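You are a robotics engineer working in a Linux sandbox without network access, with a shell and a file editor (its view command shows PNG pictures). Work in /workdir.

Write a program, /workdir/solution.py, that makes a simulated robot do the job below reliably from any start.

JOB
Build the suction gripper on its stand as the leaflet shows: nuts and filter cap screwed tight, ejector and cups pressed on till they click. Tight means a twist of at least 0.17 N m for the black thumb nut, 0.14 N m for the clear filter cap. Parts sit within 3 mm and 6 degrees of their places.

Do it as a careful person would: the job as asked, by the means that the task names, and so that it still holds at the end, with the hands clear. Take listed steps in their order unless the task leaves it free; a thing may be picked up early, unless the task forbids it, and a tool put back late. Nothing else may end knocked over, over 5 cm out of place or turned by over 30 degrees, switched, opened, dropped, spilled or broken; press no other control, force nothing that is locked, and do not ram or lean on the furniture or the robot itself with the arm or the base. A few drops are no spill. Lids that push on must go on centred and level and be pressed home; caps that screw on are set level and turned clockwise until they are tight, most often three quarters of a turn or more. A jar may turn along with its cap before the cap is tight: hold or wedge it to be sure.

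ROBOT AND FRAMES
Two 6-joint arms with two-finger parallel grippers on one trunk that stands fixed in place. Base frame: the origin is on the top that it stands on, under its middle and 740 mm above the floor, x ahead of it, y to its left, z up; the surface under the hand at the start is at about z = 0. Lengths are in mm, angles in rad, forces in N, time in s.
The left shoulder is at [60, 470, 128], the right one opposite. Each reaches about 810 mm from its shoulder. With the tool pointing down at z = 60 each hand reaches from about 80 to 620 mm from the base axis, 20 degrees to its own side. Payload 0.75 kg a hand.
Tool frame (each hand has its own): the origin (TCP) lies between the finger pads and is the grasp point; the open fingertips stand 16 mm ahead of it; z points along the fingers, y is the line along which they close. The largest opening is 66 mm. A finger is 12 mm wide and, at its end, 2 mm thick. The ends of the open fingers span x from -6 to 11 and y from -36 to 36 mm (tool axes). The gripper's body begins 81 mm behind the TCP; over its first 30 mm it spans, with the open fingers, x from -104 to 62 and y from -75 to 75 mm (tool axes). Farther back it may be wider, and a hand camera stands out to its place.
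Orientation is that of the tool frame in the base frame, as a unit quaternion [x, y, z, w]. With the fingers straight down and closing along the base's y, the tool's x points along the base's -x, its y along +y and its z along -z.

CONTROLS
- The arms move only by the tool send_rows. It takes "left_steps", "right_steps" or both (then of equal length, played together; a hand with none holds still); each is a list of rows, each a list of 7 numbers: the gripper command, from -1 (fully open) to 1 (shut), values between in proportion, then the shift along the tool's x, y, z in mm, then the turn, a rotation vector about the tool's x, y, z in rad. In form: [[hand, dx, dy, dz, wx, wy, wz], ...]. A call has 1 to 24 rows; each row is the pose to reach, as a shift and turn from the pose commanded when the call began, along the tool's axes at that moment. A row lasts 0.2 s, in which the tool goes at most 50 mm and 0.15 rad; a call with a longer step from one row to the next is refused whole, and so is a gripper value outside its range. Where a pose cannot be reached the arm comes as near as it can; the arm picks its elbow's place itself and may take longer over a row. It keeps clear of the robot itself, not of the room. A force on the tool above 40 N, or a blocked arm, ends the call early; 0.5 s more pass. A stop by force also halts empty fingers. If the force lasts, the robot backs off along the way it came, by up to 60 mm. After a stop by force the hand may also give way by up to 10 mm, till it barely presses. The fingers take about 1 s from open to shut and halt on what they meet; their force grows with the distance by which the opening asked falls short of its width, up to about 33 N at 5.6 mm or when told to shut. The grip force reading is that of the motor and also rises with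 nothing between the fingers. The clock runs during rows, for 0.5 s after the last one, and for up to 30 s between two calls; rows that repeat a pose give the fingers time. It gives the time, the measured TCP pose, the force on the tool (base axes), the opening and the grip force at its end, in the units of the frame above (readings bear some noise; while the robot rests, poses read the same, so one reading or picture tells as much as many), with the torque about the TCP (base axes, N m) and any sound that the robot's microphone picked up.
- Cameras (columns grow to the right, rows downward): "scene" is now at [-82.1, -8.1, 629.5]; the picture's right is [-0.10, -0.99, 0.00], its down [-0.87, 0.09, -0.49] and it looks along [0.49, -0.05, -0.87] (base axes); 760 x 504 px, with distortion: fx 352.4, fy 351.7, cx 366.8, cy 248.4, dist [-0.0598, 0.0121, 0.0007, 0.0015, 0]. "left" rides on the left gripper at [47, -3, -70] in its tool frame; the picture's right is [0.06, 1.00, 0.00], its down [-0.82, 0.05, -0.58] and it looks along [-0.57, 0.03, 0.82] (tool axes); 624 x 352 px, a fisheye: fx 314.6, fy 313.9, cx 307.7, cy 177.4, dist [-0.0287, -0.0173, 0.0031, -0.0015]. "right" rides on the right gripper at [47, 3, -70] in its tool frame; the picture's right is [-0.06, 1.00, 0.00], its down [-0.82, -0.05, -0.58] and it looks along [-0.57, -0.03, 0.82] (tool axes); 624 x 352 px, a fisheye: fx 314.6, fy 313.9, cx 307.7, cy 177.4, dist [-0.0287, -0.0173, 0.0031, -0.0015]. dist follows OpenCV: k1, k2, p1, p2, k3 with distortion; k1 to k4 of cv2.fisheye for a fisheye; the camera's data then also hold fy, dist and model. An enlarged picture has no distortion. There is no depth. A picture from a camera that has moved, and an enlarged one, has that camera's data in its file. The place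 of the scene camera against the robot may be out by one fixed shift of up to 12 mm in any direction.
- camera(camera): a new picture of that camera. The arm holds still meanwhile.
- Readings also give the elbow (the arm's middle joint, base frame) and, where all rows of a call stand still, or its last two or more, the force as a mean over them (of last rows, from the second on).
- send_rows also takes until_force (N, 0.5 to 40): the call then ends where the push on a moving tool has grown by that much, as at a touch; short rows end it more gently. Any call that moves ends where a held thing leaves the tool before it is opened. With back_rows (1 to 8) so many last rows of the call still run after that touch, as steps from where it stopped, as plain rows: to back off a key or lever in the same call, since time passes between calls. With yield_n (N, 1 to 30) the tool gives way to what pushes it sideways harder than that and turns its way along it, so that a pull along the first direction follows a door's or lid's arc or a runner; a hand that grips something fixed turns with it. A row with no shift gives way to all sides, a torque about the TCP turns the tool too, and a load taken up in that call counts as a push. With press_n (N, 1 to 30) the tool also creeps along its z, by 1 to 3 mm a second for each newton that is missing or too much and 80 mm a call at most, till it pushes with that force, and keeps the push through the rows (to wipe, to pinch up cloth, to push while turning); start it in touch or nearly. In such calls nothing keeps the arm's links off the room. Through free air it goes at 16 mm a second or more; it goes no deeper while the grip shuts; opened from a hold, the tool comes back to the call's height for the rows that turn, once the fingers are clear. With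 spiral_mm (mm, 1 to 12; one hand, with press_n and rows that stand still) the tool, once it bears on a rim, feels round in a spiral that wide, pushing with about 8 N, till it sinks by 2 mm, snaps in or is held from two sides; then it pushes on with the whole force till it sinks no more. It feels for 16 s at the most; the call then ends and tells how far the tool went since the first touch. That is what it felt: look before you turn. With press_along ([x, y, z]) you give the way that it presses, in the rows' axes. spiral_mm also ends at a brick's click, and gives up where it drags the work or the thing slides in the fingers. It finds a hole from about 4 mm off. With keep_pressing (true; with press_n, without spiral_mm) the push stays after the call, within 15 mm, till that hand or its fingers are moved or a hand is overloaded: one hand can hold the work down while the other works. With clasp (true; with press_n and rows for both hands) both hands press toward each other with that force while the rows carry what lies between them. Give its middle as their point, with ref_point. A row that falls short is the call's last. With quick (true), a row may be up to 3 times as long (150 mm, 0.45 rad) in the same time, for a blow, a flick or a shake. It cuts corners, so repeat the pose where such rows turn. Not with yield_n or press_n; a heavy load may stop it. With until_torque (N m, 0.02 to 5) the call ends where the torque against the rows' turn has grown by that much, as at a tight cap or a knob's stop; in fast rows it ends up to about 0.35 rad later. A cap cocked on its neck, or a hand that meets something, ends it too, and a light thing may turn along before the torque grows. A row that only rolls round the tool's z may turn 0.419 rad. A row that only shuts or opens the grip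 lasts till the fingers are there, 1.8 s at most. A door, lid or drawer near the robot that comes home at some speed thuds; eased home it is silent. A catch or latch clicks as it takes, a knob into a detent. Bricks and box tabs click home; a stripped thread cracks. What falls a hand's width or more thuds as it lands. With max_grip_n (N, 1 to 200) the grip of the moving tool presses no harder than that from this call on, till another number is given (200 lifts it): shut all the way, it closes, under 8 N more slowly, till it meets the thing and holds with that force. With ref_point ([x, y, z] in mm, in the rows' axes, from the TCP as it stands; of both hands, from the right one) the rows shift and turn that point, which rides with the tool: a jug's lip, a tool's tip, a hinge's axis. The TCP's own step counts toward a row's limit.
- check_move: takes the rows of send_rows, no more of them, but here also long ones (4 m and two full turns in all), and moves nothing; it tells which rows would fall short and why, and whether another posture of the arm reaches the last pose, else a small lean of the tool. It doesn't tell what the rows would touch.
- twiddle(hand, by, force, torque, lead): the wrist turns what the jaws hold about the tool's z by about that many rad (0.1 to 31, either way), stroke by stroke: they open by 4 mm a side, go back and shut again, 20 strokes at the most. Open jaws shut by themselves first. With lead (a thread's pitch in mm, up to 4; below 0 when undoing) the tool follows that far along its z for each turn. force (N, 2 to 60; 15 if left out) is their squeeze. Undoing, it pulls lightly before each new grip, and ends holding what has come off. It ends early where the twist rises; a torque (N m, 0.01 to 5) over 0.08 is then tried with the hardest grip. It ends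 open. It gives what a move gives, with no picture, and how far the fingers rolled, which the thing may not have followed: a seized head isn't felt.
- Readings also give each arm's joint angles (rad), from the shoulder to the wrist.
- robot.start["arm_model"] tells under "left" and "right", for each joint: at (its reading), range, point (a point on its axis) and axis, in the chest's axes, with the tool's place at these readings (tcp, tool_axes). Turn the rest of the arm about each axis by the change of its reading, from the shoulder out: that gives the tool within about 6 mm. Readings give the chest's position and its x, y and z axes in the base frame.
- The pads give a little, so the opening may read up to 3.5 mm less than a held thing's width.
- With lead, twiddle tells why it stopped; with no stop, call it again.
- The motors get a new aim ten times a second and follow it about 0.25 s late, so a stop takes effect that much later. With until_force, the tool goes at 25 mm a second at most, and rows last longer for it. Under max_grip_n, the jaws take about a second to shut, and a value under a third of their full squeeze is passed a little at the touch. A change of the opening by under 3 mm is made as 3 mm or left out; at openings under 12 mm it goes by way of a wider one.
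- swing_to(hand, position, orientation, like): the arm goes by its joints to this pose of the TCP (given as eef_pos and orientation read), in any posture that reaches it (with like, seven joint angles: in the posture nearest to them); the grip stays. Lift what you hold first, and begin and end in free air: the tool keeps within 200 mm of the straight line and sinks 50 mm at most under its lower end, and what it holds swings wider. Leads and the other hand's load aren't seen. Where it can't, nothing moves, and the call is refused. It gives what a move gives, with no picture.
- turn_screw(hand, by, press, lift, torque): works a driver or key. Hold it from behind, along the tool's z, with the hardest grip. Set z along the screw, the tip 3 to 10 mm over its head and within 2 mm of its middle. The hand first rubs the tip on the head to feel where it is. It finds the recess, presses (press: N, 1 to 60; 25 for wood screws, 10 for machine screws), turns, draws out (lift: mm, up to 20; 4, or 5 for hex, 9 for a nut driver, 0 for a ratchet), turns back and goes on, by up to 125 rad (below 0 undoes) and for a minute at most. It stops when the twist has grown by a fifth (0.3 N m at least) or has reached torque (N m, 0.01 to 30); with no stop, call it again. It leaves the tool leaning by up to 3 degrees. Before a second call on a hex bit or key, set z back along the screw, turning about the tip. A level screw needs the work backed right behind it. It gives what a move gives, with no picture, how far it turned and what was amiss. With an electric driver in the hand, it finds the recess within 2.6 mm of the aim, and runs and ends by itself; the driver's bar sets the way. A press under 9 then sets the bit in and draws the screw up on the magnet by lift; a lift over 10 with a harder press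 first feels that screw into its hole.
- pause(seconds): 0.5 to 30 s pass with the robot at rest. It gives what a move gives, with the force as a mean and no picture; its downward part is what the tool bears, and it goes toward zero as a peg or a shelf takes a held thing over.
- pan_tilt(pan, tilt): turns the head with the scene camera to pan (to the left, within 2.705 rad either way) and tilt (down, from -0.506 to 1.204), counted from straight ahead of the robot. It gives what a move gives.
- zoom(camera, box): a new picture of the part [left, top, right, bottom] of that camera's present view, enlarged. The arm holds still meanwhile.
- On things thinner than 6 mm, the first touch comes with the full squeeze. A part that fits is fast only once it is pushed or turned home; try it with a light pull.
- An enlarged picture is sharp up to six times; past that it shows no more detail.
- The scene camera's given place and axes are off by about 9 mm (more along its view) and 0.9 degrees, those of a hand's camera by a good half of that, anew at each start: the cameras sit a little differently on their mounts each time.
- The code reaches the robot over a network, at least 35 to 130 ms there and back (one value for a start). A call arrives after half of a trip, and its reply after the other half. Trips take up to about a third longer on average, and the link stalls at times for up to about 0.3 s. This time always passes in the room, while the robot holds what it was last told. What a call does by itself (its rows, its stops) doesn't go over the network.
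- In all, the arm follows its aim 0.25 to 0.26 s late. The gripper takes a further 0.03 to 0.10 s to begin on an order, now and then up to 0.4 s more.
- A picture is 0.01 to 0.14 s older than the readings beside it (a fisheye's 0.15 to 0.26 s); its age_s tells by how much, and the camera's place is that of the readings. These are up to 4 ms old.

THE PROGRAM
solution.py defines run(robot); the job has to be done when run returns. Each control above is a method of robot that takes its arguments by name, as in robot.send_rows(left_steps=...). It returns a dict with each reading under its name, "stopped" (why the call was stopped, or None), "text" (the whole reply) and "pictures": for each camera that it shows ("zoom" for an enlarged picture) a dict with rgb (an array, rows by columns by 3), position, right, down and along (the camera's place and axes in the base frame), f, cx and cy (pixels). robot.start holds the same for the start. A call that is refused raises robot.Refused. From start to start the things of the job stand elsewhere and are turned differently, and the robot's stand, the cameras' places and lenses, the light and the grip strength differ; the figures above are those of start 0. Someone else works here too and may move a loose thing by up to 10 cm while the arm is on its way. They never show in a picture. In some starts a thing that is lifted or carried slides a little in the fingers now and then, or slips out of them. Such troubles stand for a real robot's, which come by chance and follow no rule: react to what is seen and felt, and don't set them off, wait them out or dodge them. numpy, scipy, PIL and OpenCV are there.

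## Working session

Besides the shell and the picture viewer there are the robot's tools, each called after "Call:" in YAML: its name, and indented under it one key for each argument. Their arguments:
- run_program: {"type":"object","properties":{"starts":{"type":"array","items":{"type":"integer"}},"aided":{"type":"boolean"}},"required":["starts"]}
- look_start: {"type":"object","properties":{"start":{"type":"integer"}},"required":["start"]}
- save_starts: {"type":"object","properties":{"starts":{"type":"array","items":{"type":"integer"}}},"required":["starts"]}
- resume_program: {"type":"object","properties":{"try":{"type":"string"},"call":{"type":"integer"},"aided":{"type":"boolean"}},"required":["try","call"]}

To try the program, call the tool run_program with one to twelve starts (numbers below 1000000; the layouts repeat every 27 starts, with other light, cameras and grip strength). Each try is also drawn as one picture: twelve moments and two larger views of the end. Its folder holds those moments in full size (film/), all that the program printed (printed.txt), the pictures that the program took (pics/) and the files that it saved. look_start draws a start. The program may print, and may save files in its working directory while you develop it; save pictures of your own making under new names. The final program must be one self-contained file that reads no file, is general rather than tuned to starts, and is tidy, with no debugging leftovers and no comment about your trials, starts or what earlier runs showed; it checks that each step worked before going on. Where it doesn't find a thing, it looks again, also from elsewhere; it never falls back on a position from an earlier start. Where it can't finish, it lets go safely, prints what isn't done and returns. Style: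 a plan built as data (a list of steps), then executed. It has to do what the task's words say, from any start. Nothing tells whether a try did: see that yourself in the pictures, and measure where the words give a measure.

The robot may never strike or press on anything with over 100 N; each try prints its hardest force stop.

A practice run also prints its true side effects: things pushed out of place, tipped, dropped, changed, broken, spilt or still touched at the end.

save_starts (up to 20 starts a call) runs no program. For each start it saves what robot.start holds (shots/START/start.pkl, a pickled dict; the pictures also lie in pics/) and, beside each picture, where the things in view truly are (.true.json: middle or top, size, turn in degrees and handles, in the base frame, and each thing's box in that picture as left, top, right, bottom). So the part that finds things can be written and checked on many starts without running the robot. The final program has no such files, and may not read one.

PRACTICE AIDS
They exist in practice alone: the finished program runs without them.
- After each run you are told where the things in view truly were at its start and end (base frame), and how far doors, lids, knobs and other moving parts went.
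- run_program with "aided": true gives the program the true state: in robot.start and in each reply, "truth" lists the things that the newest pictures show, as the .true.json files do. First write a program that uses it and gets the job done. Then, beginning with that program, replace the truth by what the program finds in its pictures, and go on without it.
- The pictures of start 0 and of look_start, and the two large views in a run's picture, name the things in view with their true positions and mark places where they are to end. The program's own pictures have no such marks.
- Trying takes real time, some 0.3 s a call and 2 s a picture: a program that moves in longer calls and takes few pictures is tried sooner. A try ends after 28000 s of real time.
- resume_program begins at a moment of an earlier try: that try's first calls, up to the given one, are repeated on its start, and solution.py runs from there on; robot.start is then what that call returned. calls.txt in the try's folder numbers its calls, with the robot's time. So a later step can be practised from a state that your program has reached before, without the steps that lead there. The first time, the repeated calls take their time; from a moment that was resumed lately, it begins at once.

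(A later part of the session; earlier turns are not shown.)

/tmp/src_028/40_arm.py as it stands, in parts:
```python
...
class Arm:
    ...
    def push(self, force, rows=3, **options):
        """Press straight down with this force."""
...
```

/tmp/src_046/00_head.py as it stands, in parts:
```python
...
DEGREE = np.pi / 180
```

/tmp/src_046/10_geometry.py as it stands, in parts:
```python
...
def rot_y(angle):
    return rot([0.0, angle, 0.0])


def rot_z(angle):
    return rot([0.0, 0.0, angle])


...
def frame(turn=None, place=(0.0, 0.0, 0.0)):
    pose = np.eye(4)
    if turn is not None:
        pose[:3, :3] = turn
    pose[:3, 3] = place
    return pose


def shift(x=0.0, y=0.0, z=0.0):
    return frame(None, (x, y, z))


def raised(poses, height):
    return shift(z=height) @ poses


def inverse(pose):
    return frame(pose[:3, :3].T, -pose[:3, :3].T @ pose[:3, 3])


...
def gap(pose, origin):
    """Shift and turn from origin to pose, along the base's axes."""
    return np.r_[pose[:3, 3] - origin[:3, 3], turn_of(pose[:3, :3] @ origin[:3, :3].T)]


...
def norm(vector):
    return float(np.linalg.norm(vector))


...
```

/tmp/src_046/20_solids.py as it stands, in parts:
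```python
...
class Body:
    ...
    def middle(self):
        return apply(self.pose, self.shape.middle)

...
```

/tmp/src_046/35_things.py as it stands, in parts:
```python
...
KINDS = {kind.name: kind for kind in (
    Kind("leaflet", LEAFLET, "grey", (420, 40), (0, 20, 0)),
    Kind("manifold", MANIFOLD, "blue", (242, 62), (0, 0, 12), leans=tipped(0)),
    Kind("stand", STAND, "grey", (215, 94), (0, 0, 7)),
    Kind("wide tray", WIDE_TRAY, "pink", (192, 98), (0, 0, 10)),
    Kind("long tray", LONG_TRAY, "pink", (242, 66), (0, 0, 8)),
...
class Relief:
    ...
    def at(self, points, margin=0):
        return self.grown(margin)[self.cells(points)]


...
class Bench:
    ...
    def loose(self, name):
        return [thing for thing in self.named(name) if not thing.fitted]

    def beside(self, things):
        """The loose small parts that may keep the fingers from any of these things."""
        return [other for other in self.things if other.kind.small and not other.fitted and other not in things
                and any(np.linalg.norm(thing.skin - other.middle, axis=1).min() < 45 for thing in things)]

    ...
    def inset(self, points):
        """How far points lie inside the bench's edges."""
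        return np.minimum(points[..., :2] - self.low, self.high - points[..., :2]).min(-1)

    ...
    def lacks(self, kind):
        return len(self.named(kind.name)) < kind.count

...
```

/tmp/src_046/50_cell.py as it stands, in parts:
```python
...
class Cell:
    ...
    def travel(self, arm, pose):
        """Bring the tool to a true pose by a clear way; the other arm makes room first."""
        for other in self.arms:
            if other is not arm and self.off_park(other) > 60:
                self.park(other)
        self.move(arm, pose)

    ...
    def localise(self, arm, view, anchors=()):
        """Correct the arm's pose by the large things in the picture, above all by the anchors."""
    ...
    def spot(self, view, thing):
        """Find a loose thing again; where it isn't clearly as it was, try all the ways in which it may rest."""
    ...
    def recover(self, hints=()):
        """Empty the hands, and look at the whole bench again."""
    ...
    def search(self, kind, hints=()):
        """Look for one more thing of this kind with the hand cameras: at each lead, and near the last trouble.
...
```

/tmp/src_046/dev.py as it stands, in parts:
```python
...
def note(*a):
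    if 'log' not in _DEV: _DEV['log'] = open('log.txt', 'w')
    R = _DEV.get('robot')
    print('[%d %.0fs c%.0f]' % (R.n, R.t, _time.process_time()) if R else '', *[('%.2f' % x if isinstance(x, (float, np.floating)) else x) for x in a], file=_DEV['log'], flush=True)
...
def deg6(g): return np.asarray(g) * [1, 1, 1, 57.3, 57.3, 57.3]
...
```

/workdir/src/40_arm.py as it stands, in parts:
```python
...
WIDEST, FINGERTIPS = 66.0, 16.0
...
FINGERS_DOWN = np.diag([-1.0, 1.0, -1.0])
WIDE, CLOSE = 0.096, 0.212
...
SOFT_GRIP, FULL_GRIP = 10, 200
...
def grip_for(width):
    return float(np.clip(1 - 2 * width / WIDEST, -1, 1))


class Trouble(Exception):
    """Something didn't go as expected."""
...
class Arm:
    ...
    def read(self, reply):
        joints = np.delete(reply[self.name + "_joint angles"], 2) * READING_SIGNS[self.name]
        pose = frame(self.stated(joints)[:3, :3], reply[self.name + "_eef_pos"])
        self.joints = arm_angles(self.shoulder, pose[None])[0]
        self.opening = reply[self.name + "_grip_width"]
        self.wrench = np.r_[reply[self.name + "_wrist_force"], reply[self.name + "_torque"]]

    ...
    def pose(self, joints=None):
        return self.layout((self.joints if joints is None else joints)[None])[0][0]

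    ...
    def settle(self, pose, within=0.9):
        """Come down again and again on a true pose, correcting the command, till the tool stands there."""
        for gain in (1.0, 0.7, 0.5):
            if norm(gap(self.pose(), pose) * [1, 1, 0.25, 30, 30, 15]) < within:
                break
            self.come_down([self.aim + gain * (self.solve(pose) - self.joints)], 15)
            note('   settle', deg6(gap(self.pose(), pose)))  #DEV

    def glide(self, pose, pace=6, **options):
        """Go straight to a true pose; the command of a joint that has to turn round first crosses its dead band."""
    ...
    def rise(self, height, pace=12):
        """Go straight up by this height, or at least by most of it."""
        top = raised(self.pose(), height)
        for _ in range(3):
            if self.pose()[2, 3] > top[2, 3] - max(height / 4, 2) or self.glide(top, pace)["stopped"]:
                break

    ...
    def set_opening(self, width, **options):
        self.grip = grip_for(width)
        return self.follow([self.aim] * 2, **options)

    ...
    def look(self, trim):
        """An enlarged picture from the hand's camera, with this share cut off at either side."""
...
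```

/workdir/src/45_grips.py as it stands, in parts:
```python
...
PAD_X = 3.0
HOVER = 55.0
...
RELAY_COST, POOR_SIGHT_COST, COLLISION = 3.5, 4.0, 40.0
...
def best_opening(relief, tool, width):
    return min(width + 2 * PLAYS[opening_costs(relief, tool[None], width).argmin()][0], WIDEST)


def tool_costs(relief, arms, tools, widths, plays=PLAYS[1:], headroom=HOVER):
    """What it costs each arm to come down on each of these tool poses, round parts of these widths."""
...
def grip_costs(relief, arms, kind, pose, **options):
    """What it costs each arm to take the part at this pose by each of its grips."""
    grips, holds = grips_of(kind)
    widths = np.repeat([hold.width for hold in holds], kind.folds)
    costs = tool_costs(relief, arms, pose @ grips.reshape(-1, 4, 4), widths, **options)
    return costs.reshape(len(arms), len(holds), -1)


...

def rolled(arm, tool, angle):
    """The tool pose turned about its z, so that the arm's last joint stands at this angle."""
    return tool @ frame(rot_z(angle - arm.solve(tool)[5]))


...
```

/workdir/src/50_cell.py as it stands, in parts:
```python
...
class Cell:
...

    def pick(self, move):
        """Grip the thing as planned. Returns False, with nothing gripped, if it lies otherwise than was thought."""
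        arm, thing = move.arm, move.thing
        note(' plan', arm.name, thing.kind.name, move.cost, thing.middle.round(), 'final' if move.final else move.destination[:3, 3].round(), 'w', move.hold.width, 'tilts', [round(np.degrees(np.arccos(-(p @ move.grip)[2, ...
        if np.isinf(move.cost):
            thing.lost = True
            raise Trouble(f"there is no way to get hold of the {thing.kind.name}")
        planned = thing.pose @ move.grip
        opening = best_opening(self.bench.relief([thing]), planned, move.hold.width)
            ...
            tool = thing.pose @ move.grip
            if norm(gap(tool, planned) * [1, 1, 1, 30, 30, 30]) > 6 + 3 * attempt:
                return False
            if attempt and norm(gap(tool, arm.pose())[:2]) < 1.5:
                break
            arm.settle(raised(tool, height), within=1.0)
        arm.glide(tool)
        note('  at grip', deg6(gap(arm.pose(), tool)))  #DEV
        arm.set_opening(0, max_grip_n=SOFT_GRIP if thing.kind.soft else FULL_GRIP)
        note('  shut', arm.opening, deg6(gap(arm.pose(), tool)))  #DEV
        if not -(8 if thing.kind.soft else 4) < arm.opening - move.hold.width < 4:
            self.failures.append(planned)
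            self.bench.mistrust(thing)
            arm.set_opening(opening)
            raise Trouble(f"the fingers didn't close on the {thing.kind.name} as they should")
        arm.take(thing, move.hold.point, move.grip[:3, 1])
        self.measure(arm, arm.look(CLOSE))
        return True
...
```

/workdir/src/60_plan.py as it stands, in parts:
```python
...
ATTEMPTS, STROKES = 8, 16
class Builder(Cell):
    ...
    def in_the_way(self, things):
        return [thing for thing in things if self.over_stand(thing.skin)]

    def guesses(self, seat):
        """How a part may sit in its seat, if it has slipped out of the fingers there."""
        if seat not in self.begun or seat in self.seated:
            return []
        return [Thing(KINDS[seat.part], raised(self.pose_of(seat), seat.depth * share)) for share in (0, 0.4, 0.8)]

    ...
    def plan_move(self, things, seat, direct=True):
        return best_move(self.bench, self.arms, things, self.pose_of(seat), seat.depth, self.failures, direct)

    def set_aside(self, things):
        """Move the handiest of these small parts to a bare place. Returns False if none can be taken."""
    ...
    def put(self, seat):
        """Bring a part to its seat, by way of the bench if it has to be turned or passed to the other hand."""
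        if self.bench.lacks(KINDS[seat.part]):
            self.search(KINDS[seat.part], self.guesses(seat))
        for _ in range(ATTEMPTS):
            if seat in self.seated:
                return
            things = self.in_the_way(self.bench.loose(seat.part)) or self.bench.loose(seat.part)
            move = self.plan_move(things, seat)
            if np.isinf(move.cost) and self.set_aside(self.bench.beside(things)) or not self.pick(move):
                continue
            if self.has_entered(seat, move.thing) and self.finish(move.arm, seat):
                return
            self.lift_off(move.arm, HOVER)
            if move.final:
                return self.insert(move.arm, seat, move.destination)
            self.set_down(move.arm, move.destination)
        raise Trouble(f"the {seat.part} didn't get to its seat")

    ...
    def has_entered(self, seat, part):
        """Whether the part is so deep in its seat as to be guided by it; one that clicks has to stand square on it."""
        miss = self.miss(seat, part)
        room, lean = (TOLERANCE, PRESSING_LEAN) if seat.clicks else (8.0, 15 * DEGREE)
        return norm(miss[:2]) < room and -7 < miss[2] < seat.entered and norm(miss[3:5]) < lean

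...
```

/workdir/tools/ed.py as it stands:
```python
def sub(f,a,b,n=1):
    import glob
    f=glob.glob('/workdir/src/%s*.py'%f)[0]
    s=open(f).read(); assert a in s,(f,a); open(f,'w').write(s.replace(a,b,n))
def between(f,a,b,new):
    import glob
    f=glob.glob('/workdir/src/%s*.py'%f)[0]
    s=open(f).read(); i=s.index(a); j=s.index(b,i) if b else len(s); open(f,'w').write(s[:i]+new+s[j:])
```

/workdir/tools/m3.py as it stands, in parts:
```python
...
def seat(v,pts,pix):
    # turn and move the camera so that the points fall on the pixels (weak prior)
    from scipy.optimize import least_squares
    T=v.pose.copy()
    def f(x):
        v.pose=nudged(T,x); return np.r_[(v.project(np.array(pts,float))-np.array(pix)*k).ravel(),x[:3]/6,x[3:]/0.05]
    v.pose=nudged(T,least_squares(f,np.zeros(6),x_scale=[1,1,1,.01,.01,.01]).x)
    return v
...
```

```bash
cd /workdir && cat > /tmp/e.py <<'E'
exec(open('/workdir/tools/ed.py').read())
sub('45','''def rolled(arm, tool, angle):''','''def best_push(bench, arms, thing):
    """The cheapest level push with shut fingers that leaves the thing fit to be gripped: cost, arm, tool and way."""
    crowded, relief, skin = bench.relief(), bench.relief([thing]), thing.skin
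    turns = [rot_z(yaw * DEGREE) @ rot_y(lean * DEGREE) @ FINGERS_DOWN
             for yaw in range(0, 360, 30) for lean in (-40, -20, 0, 20, 40)]
    shut, pushes = {"widths": np.zeros(len(turns)), "plays": [(0, 0)]}, [(np.inf, None, None, None)]
    for yaw, length in itertools.product(range(0, 360, 15), (45, 85)):
        ahead = rot_z(yaw * DEGREE)[:, 0]
        path, end = np.linspace(skin, skin + length * ahead, 12), shift(*(length - 10) * ahead) @ thing.pose
        if (relief.at(path, -2) > path[..., 2] + 3).any() or bench.inset(end[:3, 3]) < 40:
            continue
        tip = np.r_[thing.middle[:2], skin[:, 2].min() + 4] + ahead * (((skin - thing.middle) @ ahead).min() - 16)
        tools = np.array([frame(turn, tip - turn @ (PAD_X, 0, FINGERTIPS)) for turn in turns])
        costs = tool_costs(crowded, arms, tools, **shut) + POOR_SIGHT_COST * (tools[:, :3, 0] @ ahead < -0.4)
        for way in np.linspace(0, length, 5)[1:]:
            costs += tool_costs(relief, arms, shift(*way * ahead) @ tools, **shut) / 4
        if np.isfinite(costs).any():
            side, best = np.unravel_index(costs.argmin(), costs.shape)
            cost = costs.min() + min(grip_costs(relief, arms, thing.kind, end).min(), COLLISION)
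            pushes.append((cost, arms[side], tools[best], length * ahead))
    return min(pushes, key=lambda push: push[0])


def rolled(arm, tool, angle):''')
between('50','    def pick(self, move):','        arm.set_opening(0, max_grip_n=SOFT_GRIP','''    def reach(self, arm, thing, grip, opening):
        """Bring the tool to this pose in the thing's frame. Returns False if it lies otherwise than was thought."""
        planned, arm.grip = thing.pose @ grip, grip_for(opening)
        try:
            self.travel(arm, raised(planned, HOVER))
        except NoWay:
            self.failures.append(planned)
            return False
        height = min(thing.skin[:, 2].max() - planned[2, 3] + FINGERTIPS + 9, 42)
        for attempt in range(4):
            view = arm.look(CLOSE if attempt else WIDE)
            if not attempt:
                self.localise(arm, view)
            self.spot(view, thing)
            tool = thing.pose @ grip
            if norm(gap(tool, planned) * [1, 1, 1, 30, 30, 30]) > 6 + 3 * attempt:
                return False
            if attempt and norm(gap(tool, arm.pose())[:2]) < 1.5:
                break
            arm.settle(raised(tool, height), within=1.0)
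        arm.glide(tool)
        note('  at grip', deg6(gap(arm.pose(), tool)))  #DEV
        return True

    def shove(self, thing):
        """Push a thing that the fingers can't get round out of its corner, and look where it has gone."""
        cost, arm, tool, way = best_push(self.bench, self.arms, thing)
        note(' push', thing.kind.name, cost, thing.middle.round(), way)  #DEV
        if np.isinf(cost) or not thing.kind.small:
            thing.lost = True
            raise Trouble(f"there is no way to get hold of the {thing.kind.name}")
        if self.reach(arm, thing, inverse(thing.pose) @ tool, 0):
            thing.lost = True
            arm.glide(shift(*way) @ arm.pose(), 4, until_force=20)
            note('  pushed', deg6(gap(arm.pose(), tool)), arm.wrench[:3])  #DEV
            arm.rise(HOVER, 10)
            self.recover()

    def pick(self, move):
        """Grip the thing as planned. Returns False, with nothing gripped, if it lies otherwise than was thought."""
        arm, thing, planned = move.arm, move.thing, move.thing.pose @ move.grip
        note(' plan', arm.name, thing.kind.name, move.cost, thing.middle.round(), 'final' if move.final else move.destination[:3, 3].round(), 'w', move.hold.width, 'tilts', [round(np.degrees(np.arccos(-(p @ move.grip)[2, 2].clip(-1, 1)))) for p in (thing.pose, move.destination)])  #DEV
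        opening = best_opening(self.bench.relief([thing]), planned, move.hold.width)
        if not self.reach(arm, thing, move.grip, opening):
            return False
''')
sub('50',"note('  shut', arm.opening, deg6(gap(arm.pose(), tool)))","note('  shut', arm.opening, deg6(gap(arm.pose(), thing.pose @ move.grip)))")
between('60','''        if self.bench.lacks(KINDS[seat.part]):
            self.search''','''            if self.has_entered(seat, move.thing)''','''        for attempt in range(ATTEMPTS):
            if self.bench.lacks(KINDS[seat.part]) and not (attempt and self.bench.loose(seat.part)):
                self.search(KINDS[seat.part], self.guesses(seat))
            things = self.in_the_way(self.bench.loose(seat.part)) or self.bench.loose(seat.part)
            move = self.plan_move(things, seat)
            if np.isinf(move.cost) and not self.set_aside(self.bench.beside(things)):
                self.shove(things[attempt % len(things)])
            if np.isinf(move.cost) or not self.pick(move):
                continue
''')
E
grep -n "seated" src/*.py | cut -c1-150; grep -n "self.seated\[" -B3 src/60_plan.py | head -5
```

```text
src/60_plan.py:26:        self.seated, self.begun, self.done = {}, set(), set()
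src/60_plan.py:30:        return self.seated.get(SEATS["manifold"][0]) or self.bench.named("stand")[0]
src/60_plan.py:48:        if seat not in self.begun or seat in self.seated:
src/60_plan.py:86:            if seat in self.seated:
src/60_plan.py:139:        if self.seated and self.over_stand(part.middle):
src/60_plan.py:175:            part.fitted, self.seated[seat] = True, part
src/60_plan.py:182:            note('  seated', seat.part, deg6(miss), true(part, self.base()))  #DEV
src/60_plan.py:185:            part.pose, part.fitted, self.seated[seat] = raised(home, miss[2] * (seat.twist > 0)), True, part
src/60_plan.py:189:        part, hold = self.seated[seat], HOLDS[seat.part][0]
src/60_plan.py:219:            clear = self.seated[seat].skin[:, 2].max() - tool[2, 3] + FINGERTIPS + 4
src/60_plan.py:228:            self.seated.pop(seat).lost = True
src/dev.py:42:              seated=[(tuple(s)[:2], B.things.index(t)) for s, t in builder.seated.items() if t in B.things],
src/dev.py:61:    for (name, place), k in st['seated']:
src/dev.py:62:        builder.seated[min((s for s in seats if s.part == name), key=lambda s: norm(np.subtract(s.place, place)))] = B.things[k]
172-        part, home = arm.part, arm.part.kind.like(self.pose_of(seat), arm.part.pose)
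173-        height = np.clip(self.miss(seat, part)[2], 0, seat.entered) * (seat.twist > 0)
174-        if seat.push:
175:            part.fitted, self.seated[seat] = True, part
--
```

```bash
cd /workdir; ls; wc -l src/*; cat /tmp/e.py
```

```text
build.sh
exp
final.sh
pics
runs
shots
solution.py
src
start0
tools
    18 src/00_head.py
    92 src/10_geometry.py
   198 src/20_solids.py
    79 src/25_drawings.py
   305 src/30_views.py
   296 src/35_things.py
   321 src/40_arm.py
   213 src/45_grips.py
   337 src/50_cell.py
   282 src/60_plan.py
   101 src/dev.py
    42 src/kin0.py
  2284 total
exec(open('/workdir/tools/ed.py').read())
sub('45','''def rolled(arm, tool, angle):''','''def best_push(bench, arms, thing):
    """The cheapest level push with shut fingers that leaves the thing fit to be gripped: cost, arm, tool and way."""
    crowded, relief, skin = bench.relief(), bench.relief([thing]), thing.skin
    turns = [rot_z(yaw * DEGREE) @ rot_y(lean * DEGREE) @ FINGERS_DOWN
             for yaw in range(0, 360, 30) for lean in (-40, -20, 0, 20, 40)]
    shut, pushes = {"widths": np.zeros(len(turns)), "plays": [(0, 0)]}, [(np.inf, None, None, None)]
    for yaw, length in itertools.product(range(0, 360, 15), (45, 85)):
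        ahead = rot_z(yaw * DEGREE)[:, 0]
        path, end = np.linspace(skin, skin + length * ahead, 12), shift(*(length - 10) * ahead) @ thing.pose
        if (relief.at(path, -2) > path[..., 2] + 3).any() or bench.inset(end[:3, 3]) < 40:
            continue
        tip = np.r_[thing.middle[:2], skin[:, 2].min() + 4] + ahead * (((skin - thing.middle) @ ahead).min() - 16)
        tools = np.array([frame(turn, tip - turn @ (PAD_X, 0, FINGERTIPS)) for turn in turns])
        costs = tool_costs(crowded, arms, tools, **shut) + POOR_SIGHT_COST * (tools[:, :3, 0] @ ahead < -0.4)
        for way in np.linspace(0, length, 5)[1:]:
            costs += tool_costs(relief, arms, shift(*way * ahead) @ tools, **shut) / 4
        if np.isfinite(costs).any():
            side, best = np.unravel_index(costs.argmin(), costs.shape)
            cost = costs.min() + min(grip_costs(relief, arms, thing.kind, end).min(), COLLISION)
            pushes.append((cost, arms[side], tools[best], length * ahead))
    return min(pushes, key=lambda push: push[0])


def rolled(arm, tool, angle):''')
between('50','    def pick(self, move):','        arm.set_opening(0, max_grip_n=SOFT_GRIP','''    def reach(self, arm, thing, grip, opening):
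        """Bring the tool to this pose in the thing's frame. Returns False if it lies otherwise than was thought."""
        planned, arm.grip = thing.pose @ grip, grip_for(opening)
        try:
            self.travel(arm, raised(planned, HOVER))
        except NoWay:
            self.failures.append(planned)
            return False
        height = min(thing.skin[:, 2].max() - planned[2, 3] + FINGERTIPS + 9, 42)
        for attempt in range(4):
            view = arm.look(CLOSE if attempt else WIDE)
            if not attempt:
                self.localise(arm, view)
            self.spot(view, thing)
            tool = thing.pose @ grip
            if norm(gap(tool, planned) * [1, 1, 1, 30, 30, 30]) > 6 + 3 * attempt:
                return False
            if attempt and norm(gap(tool, arm.pose())[:2]) < 1.5:
                break
            arm.settle(raised(tool, height), within=1.0)
        arm.glide(tool)
        note('  at grip', deg6(gap(arm.pose(), tool)))  #DEV
        return True

    def shove(self, thing):
        """Push a thing that the fingers can't get round out of its corner, and look where it has gone."""
        cost, arm, tool, way = best_push(self.bench, self.arms, thing)
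        note(' push', thing.kind.name, cost, thing.middle.round(), way)  #DEV
        if np.isinf(cost) or not thing.kind.small:
            thing.lost = True
            raise Trouble(f"there is no way to get hold of the {thing.kind.name}")
        if self.reach(arm, thing, inverse(thing.pose) @ tool, 0):
            thing.lost = True
            arm.glide(shift(*way) @ arm.pose(), 4, until_force=20)
            note('  pushed', deg6(gap(arm.pose(), tool)), arm.wrench[:3])  #DEV
            arm.rise(HOVER, 10)
            self.recover()

    def pick(self, move):
        """Grip the thing as planned. Returns False, with nothing gripped, if it lies otherwise than was thought."""
        arm, thing, planned = move.arm, move.thing, move.thing.pose @ move.grip
        note(' plan', arm.name, thing.kind.name, move.cost, thing.middle.round(), 'final' if move.final else move.destination[:3, 3].round(), 'w', move.hold.width, 'tilts', [round(np.degrees(np.arccos(-(p @ move.grip)[2, 2].clip(-1, 1)))) for p in (thing.pose, move.destination)])  #DEV
        opening = best_opening(self.bench.relief([thing]), planned, move.hold.width)
        if not self.reach(arm, thing, move.grip, opening):
            return False
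''')
sub('50',"note('  shut', arm.opening, deg6(gap(arm.pose(), tool)))","note('  shut', arm.opening, deg6(gap(arm.pose(), thing.pose @ move.grip)))")
between('60','''        if self.bench.lacks(KINDS[seat.part]):
            self.search''','''            if self.has_entered(seat, move.thing)''','''        for attempt in range(ATTEMPTS):
            if self.bench.lacks(KINDS[seat.part]) and not (attempt and self.bench.loose(seat.part)):
                self.search(KINDS[seat.part], self.guesses(seat))
            things = self.in_the_way(self.bench.loose(seat.part)) or self.bench.loose(seat.part)
            move = self.plan_move(things, seat)
            if np.isinf(move.cost) and not self.set_aside(self.bench.beside(things)):
                self.shove(things[attempt % len(things)])
            if np.isinf(move.cost) or not self.pick(move):
                continue
''')
```

```bash
cd /workdir; cat src/60_plan.py
```

```text
# ---------------------------------------------------------------- the steps

# A seat: the part, its place in the manifold's frame, its height over that place at the first touch, the greatest
# height at which it has entered, the hardest push that it may need, whether it clicks, and the twist that it needs.
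Seat = collections.namedtuple("Seat", "part place depth entered push clicks twist", defaults=[0, False, 0.0])
SEATS = {
    "manifold": [Seat("manifold", (0, 0, 0), 15, 6.0)],
    "plunger": [Seat("plunger", (x, y, 8), 12, 7.5) for x, y in PLUNGER_PLACES],
    "keeper": [Seat("keeper", (-43, 0, 23), 40, 4.0)],
    "nut": [Seat("nut", (x, y, 31), 15, 10.5, twist=0.17) for x, y in STUD_PLACES],
    "filter": [Seat("filter", (*BOSS_PLACE, 28), 12, 6.0, 32)],
    "cap": [Seat("cap", (*BOSS_PLACE, 20), 30, 9.0, twist=0.14)],
    "ejector": [Seat("ejector", (59, 0, 12), 8, 10.0, 36, True)],
    "cup": [Seat("cup", (x, y, 54), 9, 8.3, 36, True) for x, y in sorted(PLUNGER_PLACES)]}
FOOTPRINT = (135, 60)
ASIDES = ((0, 0), (0, 0), (1.3, 0), (-1.3, 0), (0, 1.3), (0, -1.3))
TOLERANCE, PRESSING_LEAN, TWIST_RESERVE, TRIAL_LIFT = 3.0, 4.5 * DEGREE, 0.11, 10.0
ATTEMPTS, STROKES = 8, 16


class Builder(Cell):
    """The steps of the leaflet."""

    def __init__(self, robot):
        super().__init__(robot)
        self.seated, self.begun, self.done = {}, set(), set()

    def base(self):
        """The thing that the next part goes on."""
        return self.seated.get(SEATS["manifold"][0]) or self.bench.named("stand")[0]

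    def pose_of(self, seat):
        base = self.base()
        return base.pose @ shift(*seat.place) @ shift(z=STAND_TOP * (base.kind.name == "stand"))

    def miss(self, seat, part):
        """Shift and turn from the seat to the part."""
        return gap(part.pose, part.kind.like(self.pose_of(seat), part.pose))

    def over_stand(self, points):
        return (np.abs(apply(inverse(self.base().pose), points)[..., :2]) < FOOTPRINT).all(-1).any()

    def in_the_way(self, things):
        return [thing for thing in things if self.over_stand(thing.skin)]

    def guesses(self, seat):
        """How a part may sit in its seat, if it has slipped out of the fingers there."""
        if seat not in self.begun or seat in self.seated:
            return []
        return [Thing(KINDS[seat.part], raised(self.pose_of(seat), seat.depth * share)) for share in (0, 0.4, 0.8)]

    def prepare(self):
        """Map the bench and learn the arms' errors."""
        self.survey()
        for arm in reversed(self.arms):
            self.calibrate(arm)
        if not self.bench.named("stand"):
            self.search(KINDS["stand"])
        self.base().fitted = True

    def plan_move(self, things, seat, direct=True):
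        return best_move(self.bench, self.arms, things, self.pose_of(seat), seat.depth, self.failures, direct)

    def set_aside(self, things):
        """Move the handiest of these small parts to a bare place. Returns False if none can be taken."""
        moves = [self.plan_move([thing], SEATS[thing.kind.name][0], direct=False) for thing in things]
        move = min(moves, key=lambda move: move.cost, default=None)
        if move is None or np.isinf(move.cost):
            return False
        if self.pick(move):
            self.lift_off(move.arm, HOVER)
            self.set_down(move.arm, move.destination)
        return True

    def clear_stand(self):
        """Set aside the small parts that lie where the assembly will cover them."""
        for _ in range(2 * ATTEMPTS):
            if not self.set_aside(self.in_the_way(thing for thing in self.bench.things if thing.kind.small)):
                break

    def put(self, seat):
        """Bring a part to its seat, by way of the bench if it has to be turned or passed to the other hand."""
        if self.bench.lacks(KINDS[seat.part]):
            self.search(KINDS[seat.part], self.guesses(seat))
        for _ in range(ATTEMPTS):
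            if seat in self.seated:
                return
            things = self.in_the_way(self.bench.loose(seat.part)) or self.bench.loose(seat.part)
            move = self.plan_move(things, seat)
            if np.isinf(move.cost) and self.set_aside(self.bench.beside(things)) or not self.pick(move):
                continue
            if self.has_entered(seat, move.thing) and self.finish(move.arm, seat):
                return
            self.lift_off(move.arm, HOVER)
            if move.final:
                return self.insert(move.arm, seat, move.destination)
            self.set_down(move.arm, move.destination)
        raise Trouble(f"the {seat.part} didn't get to its seat")

    def insert(self, arm, seat, planned):
        """Line the held part up and fit it; if it catches, lift it and try again a little aside."""
        self.travel(arm, raised(planned @ inverse(arm.hold), seat.depth + 30))
        self.begun.add(seat)
        for attempt, aside in enumerate(ASIDES):
            heights = (seat.depth + 10, seat.depth + 5)[attempt > 0:]
            self.line_up(arm, self.pose_of(seat) @ shift(*aside), [self.base()], heights)
            if self.finish(arm, seat):
                return
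            self.lift_off(arm, seat.depth + 12 - self.miss(seat, arm.part)[2])
            if attempt % 2:
                arm.sketch = None
        raise Trouble(f"the {seat.part} doesn't go into its seat")

    def finish(self, arm, seat):
        """Lower the held part into its seat, push it home and let go. If it catches, hold on and return False."""
        if arm.part.kind.soft:
            arm.set_opening(0, max_grip_n=FULL_GRIP)
        for _ in range(4):
            arm.lower(self.miss(seat, arm.part)[2])
            self.sight(arm)
            miss = self.miss(seat, arm.part)
            if seat.clicks or miss[2] < seat.entered or norm(miss[:2]) > TOLERANCE + 1 or not arm.feel_round():
                break
        if not (arm.clicked or self.has_entered(seat, arm.part)) or (seat.push and not self.push_home(arm, seat)):
            return False
        self.release(arm, seat)
        return True

    def sight(self, arm):
        """Look where the held part is. Returns whether the picture shows both it and the work as they should be."""
        view = arm.look(CLOSE)
        seen = [self.localise(arm, view, [self.base()]), self.measure(arm, view)]
        note('  seen', arm.part.kind.name, deg6(self.miss(_DEV['seat'], arm.part)), true(arm.part, self.base()))  #DEV
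        return all(seen)

    def lift_off(self, arm, height):
        """Rise with the held part; off the assembly only a little at first, to see that the part comes free."""
        part, start, rest = arm.part, arm.pose(), arm.pose() @ arm.hold
        if self.seated and self.over_stand(part.middle):
            arm.rise(TRIAL_LIFT, 3)
            lifted = (arm.pose() @ arm.hold)[2, 3]
            seen = self.sight(arm)
            note('  trial lift', lifted - rest[2, 3], 'lag', lifted - part.pose[2, 3], seen)  #DEV
            if not seen or part.pose[2, 3] < lifted - 0.4 * TRIAL_LIFT:
                arm.glide(start, 3)
                self.let_go(arm, rest)
                raise Trouble(f"the {part.kind.name} doesn't come free")
        arm.rise(start[2, 3] + height - arm.pose()[2, 3], 9)

    def has_entered(self, seat, part):
        """Whether the part is so deep in its seat as to be guided by it; one that clicks has to stand square on it."""
        miss = self.miss(seat, part)
        room, lean = (TOLERANCE, PRESSING_LEAN) if seat.clicks else (8.0, 15 * DEGREE)
        return norm(miss[:2]) < room and -7 < miss[2] < seat.entered and norm(miss[3:5]) < lean

    def push_home(self, arm, seat):
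        """Push the held part harder and harder, unless it slides off. Returns whether it has gone home."""
        start, (astray, too_deep) = arm.pose(), (3, -1) if seat.clicks else (5, 4)
        arm.call("pause", seconds=0.5)
        for force in range(8, seat.push + 1, 4):
            moved = gap(arm.pose(), start)
            if arm.clicked or norm(moved[:2]) > astray or -moved[2] > seat.depth + too_deep:
                break
            arm.press(force)
        arm.press(0)
        if not arm.clicked:
            self.sight(arm)
        return arm.clicked or (not seat.clicks and self.has_entered(seat, arm.part))

    def release(self, arm, seat):
        """Let go of the part; unless it is pressed fast, see that it stays in its seat."""
        part, home = arm.part, arm.part.kind.like(self.pose_of(seat), arm.part.pose)
        height = np.clip(self.miss(seat, part)[2], 0, seat.entered) * (seat.twist > 0)
        if seat.push:
            part.fitted, self.seated[seat] = True, part
        self.let_go(arm, raised(home, height))
        if not seat.push:
            view, turn = arm.look(CLOSE), 40 / part.shape.radius
            self.localise(arm, view, [self.base()])
            seen = self.refind(view, part, [(1, 1, 2, turn, turn, turn), (2, 2, 4, 2 * turn, 2 * turn, turn)])
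            miss, highest = self.miss(seat, part), seat.entered if seat.twist else TOLERANCE
            note('  seated', seat.part, deg6(miss), true(part, self.base()))  #DEV
            if not seen or norm(miss[:2]) > TOLERANCE + 1 or miss[2] > highest + 1:
                raise Trouble(f"the {seat.part} didn't stay in its seat")
            part.pose, part.fitted, self.seated[seat] = raised(home, miss[2] * (seat.twist > 0)), True, part

    def tighten(self, seat):
        """Screw a part down, stroke by stroke, till the wrist bears a good deal more than the twist that it needs."""
        part, hold = self.seated[seat], HOLDS[seat.part][0]
        grasp = frame(FINGERS_DOWN, np.add(hold.point, UP * (hold.depth + 2)))
        arm, first, last = best_stroke(self.bench.relief([part]), self.arms, self.pose_of(seat) @ grasp, hold.width)
        wanted, arm.grip = seat.twist + TWIST_RESERVE, grip_for(hold.width + 9)
        self.travel(arm, raised(rolled(arm, part.pose @ grasp, first), 45))
        self.localise(arm, arm.look(WIDE), [self.base()])
        for _ in range(STROKES):
            self.close_round(arm, seat, rolled(arm, part.pose @ grasp, first), hold.width)
            twist = arm.screw(last, wanted)
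            arm.set_opening(hold.width + 9)
            view = arm.look(CLOSE)
            self.localise(arm, view, [self.base()])
            self.refind(view, part, [(1, 1, 3, 1, 1, 1)])
            height = float(np.clip(self.miss(seat, part)[2], 0, seat.entered))
            note('  height', self.miss(seat, part)[2], true(part, self.base()))  #DEV
            part.pose = raised(self.pose_of(seat), height)
            if twist > seat.twist and height > TOLERANCE + 1:
                arm.unscrew(first, last)
            elif twist >= wanted:
                return self.withdraw(arm)
            elif twist > seat.twist:
                wanted = max(wanted - 0.03, seat.twist + 0.04)
            arm.roll(first - arm.aim[5])
            self.localise(arm, arm.look(CLOSE), [self.base()])
        raise Trouble(f"the {seat.part} doesn't get tight")

    def close_round(self, arm, seat, tool, width):
        """Shut the fingers on the part in this seat, from this tool pose; if it is gone, it has to be put again."""
        note('  off', deg6(gap(arm.pose(), tool)))  #DEV
        if norm(gap(arm.pose(), tool) * [1, 1, 0.8, 40, 40, 0]) > 3.5:
            clear = self.seated[seat].skin[:, 2].max() - tool[2, 3] + FINGERTIPS + 4
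            for height in (clear + 8, clear):
                arm.settle(raised(tool, height))
                self.localise(arm, arm.look(CLOSE), [self.base()])
            arm.glide(tool, 4)
            if norm(gap(arm.pose(), tool)[:3]) > 7:
                raise Trouble(f"the fingers didn't get round the {seat.part}")
        arm.set_opening(0, max_grip_n=FULL_GRIP)
        if arm.opening < width - 8:
            self.seated.pop(seat).lost = True
            self.done = {step for step in self.done if step.seat != seat}
        if abs(arm.opening - width + 1) > 2.5:
            arm.set_opening(width + 9)
            raise Trouble(f"the fingers didn't close on the {seat.part} as they should")

    def clear_hands(self):
        for arm in self.arms:
            self.withdraw(arm)
            self.park(arm)


# ---------------------------------------------------------------- the plan

Step = collections.namedtuple("Step", "words action seat", defaults=[None])
PLAN = [
    Step("map the bench", Builder.prepare),
    Step("clear the stand", Builder.clear_stand),
    Step("set the manifold on the stand", Builder.put, SEATS["manifold"][0]),
    *[Step(f"put in plunger {k}", Builder.put, seat) for k, seat in enumerate(SEATS["plunger"], 1)],
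    Step("lay on the keeper plate", Builder.put, SEATS["keeper"][0]),
    *[Step(f"set on nut {k}", Builder.put, seat) for k, seat in enumerate(SEATS["nut"], 1)],
    *[Step(f"screw nut {k} tight", Builder.tighten, seat) for k, seat in enumerate(SEATS["nut"], 1)],
    Step("put on the filter", Builder.put, SEATS["filter"][0]),
    Step("set on the filter cap", Builder.put, SEATS["cap"][0]),
    Step("screw the filter cap tight", Builder.tighten, SEATS["cap"][0]),
    Step("press in the ejector", Builder.put, SEATS["ejector"][0]),
    *[Step(f"press on cup {k}", Builder.put, seat) for k, seat in enumerate(SEATS["cup"], 1)],
    Step("take the hands clear", Builder.clear_hands),
]


def run(robot):
    """Always take the first step that isn't done; after trouble, put things in order before going on."""
    builder, setbacks, troubled = Builder(robot), collections.Counter(), False
    resume(builder)  #DEV
    while left := [step for step in PLAN if step not in builder.done]:
        step = left[0]
        if setbacks[step] == ATTEMPTS:
            builder.stand_down()
            print("Not done:", "; ".join(step.words for step in left))
            return
        try:
            if troubled:
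                builder.recover(builder.guesses(step.seat))
            checkpoint(builder, PLAN.index(step)); _DEV['seat'] = step.seat; note('STEP', PLAN.index(step), step.words)  #DEV
            step.action(builder, *([step.seat] if step.seat else []))
            builder.done.add(step)
            troubled = False
        except (Trouble, robot.Refused, ValueError) as trouble:
            print(f"{step.words}: {trouble}")
            note('TROUBLE', trouble, '' if isinstance(trouble, Trouble) else _tb.format_exc())  #DEV
            setbacks[step] += 1
            troubled = True
    print("The suction gripper is built.")
```

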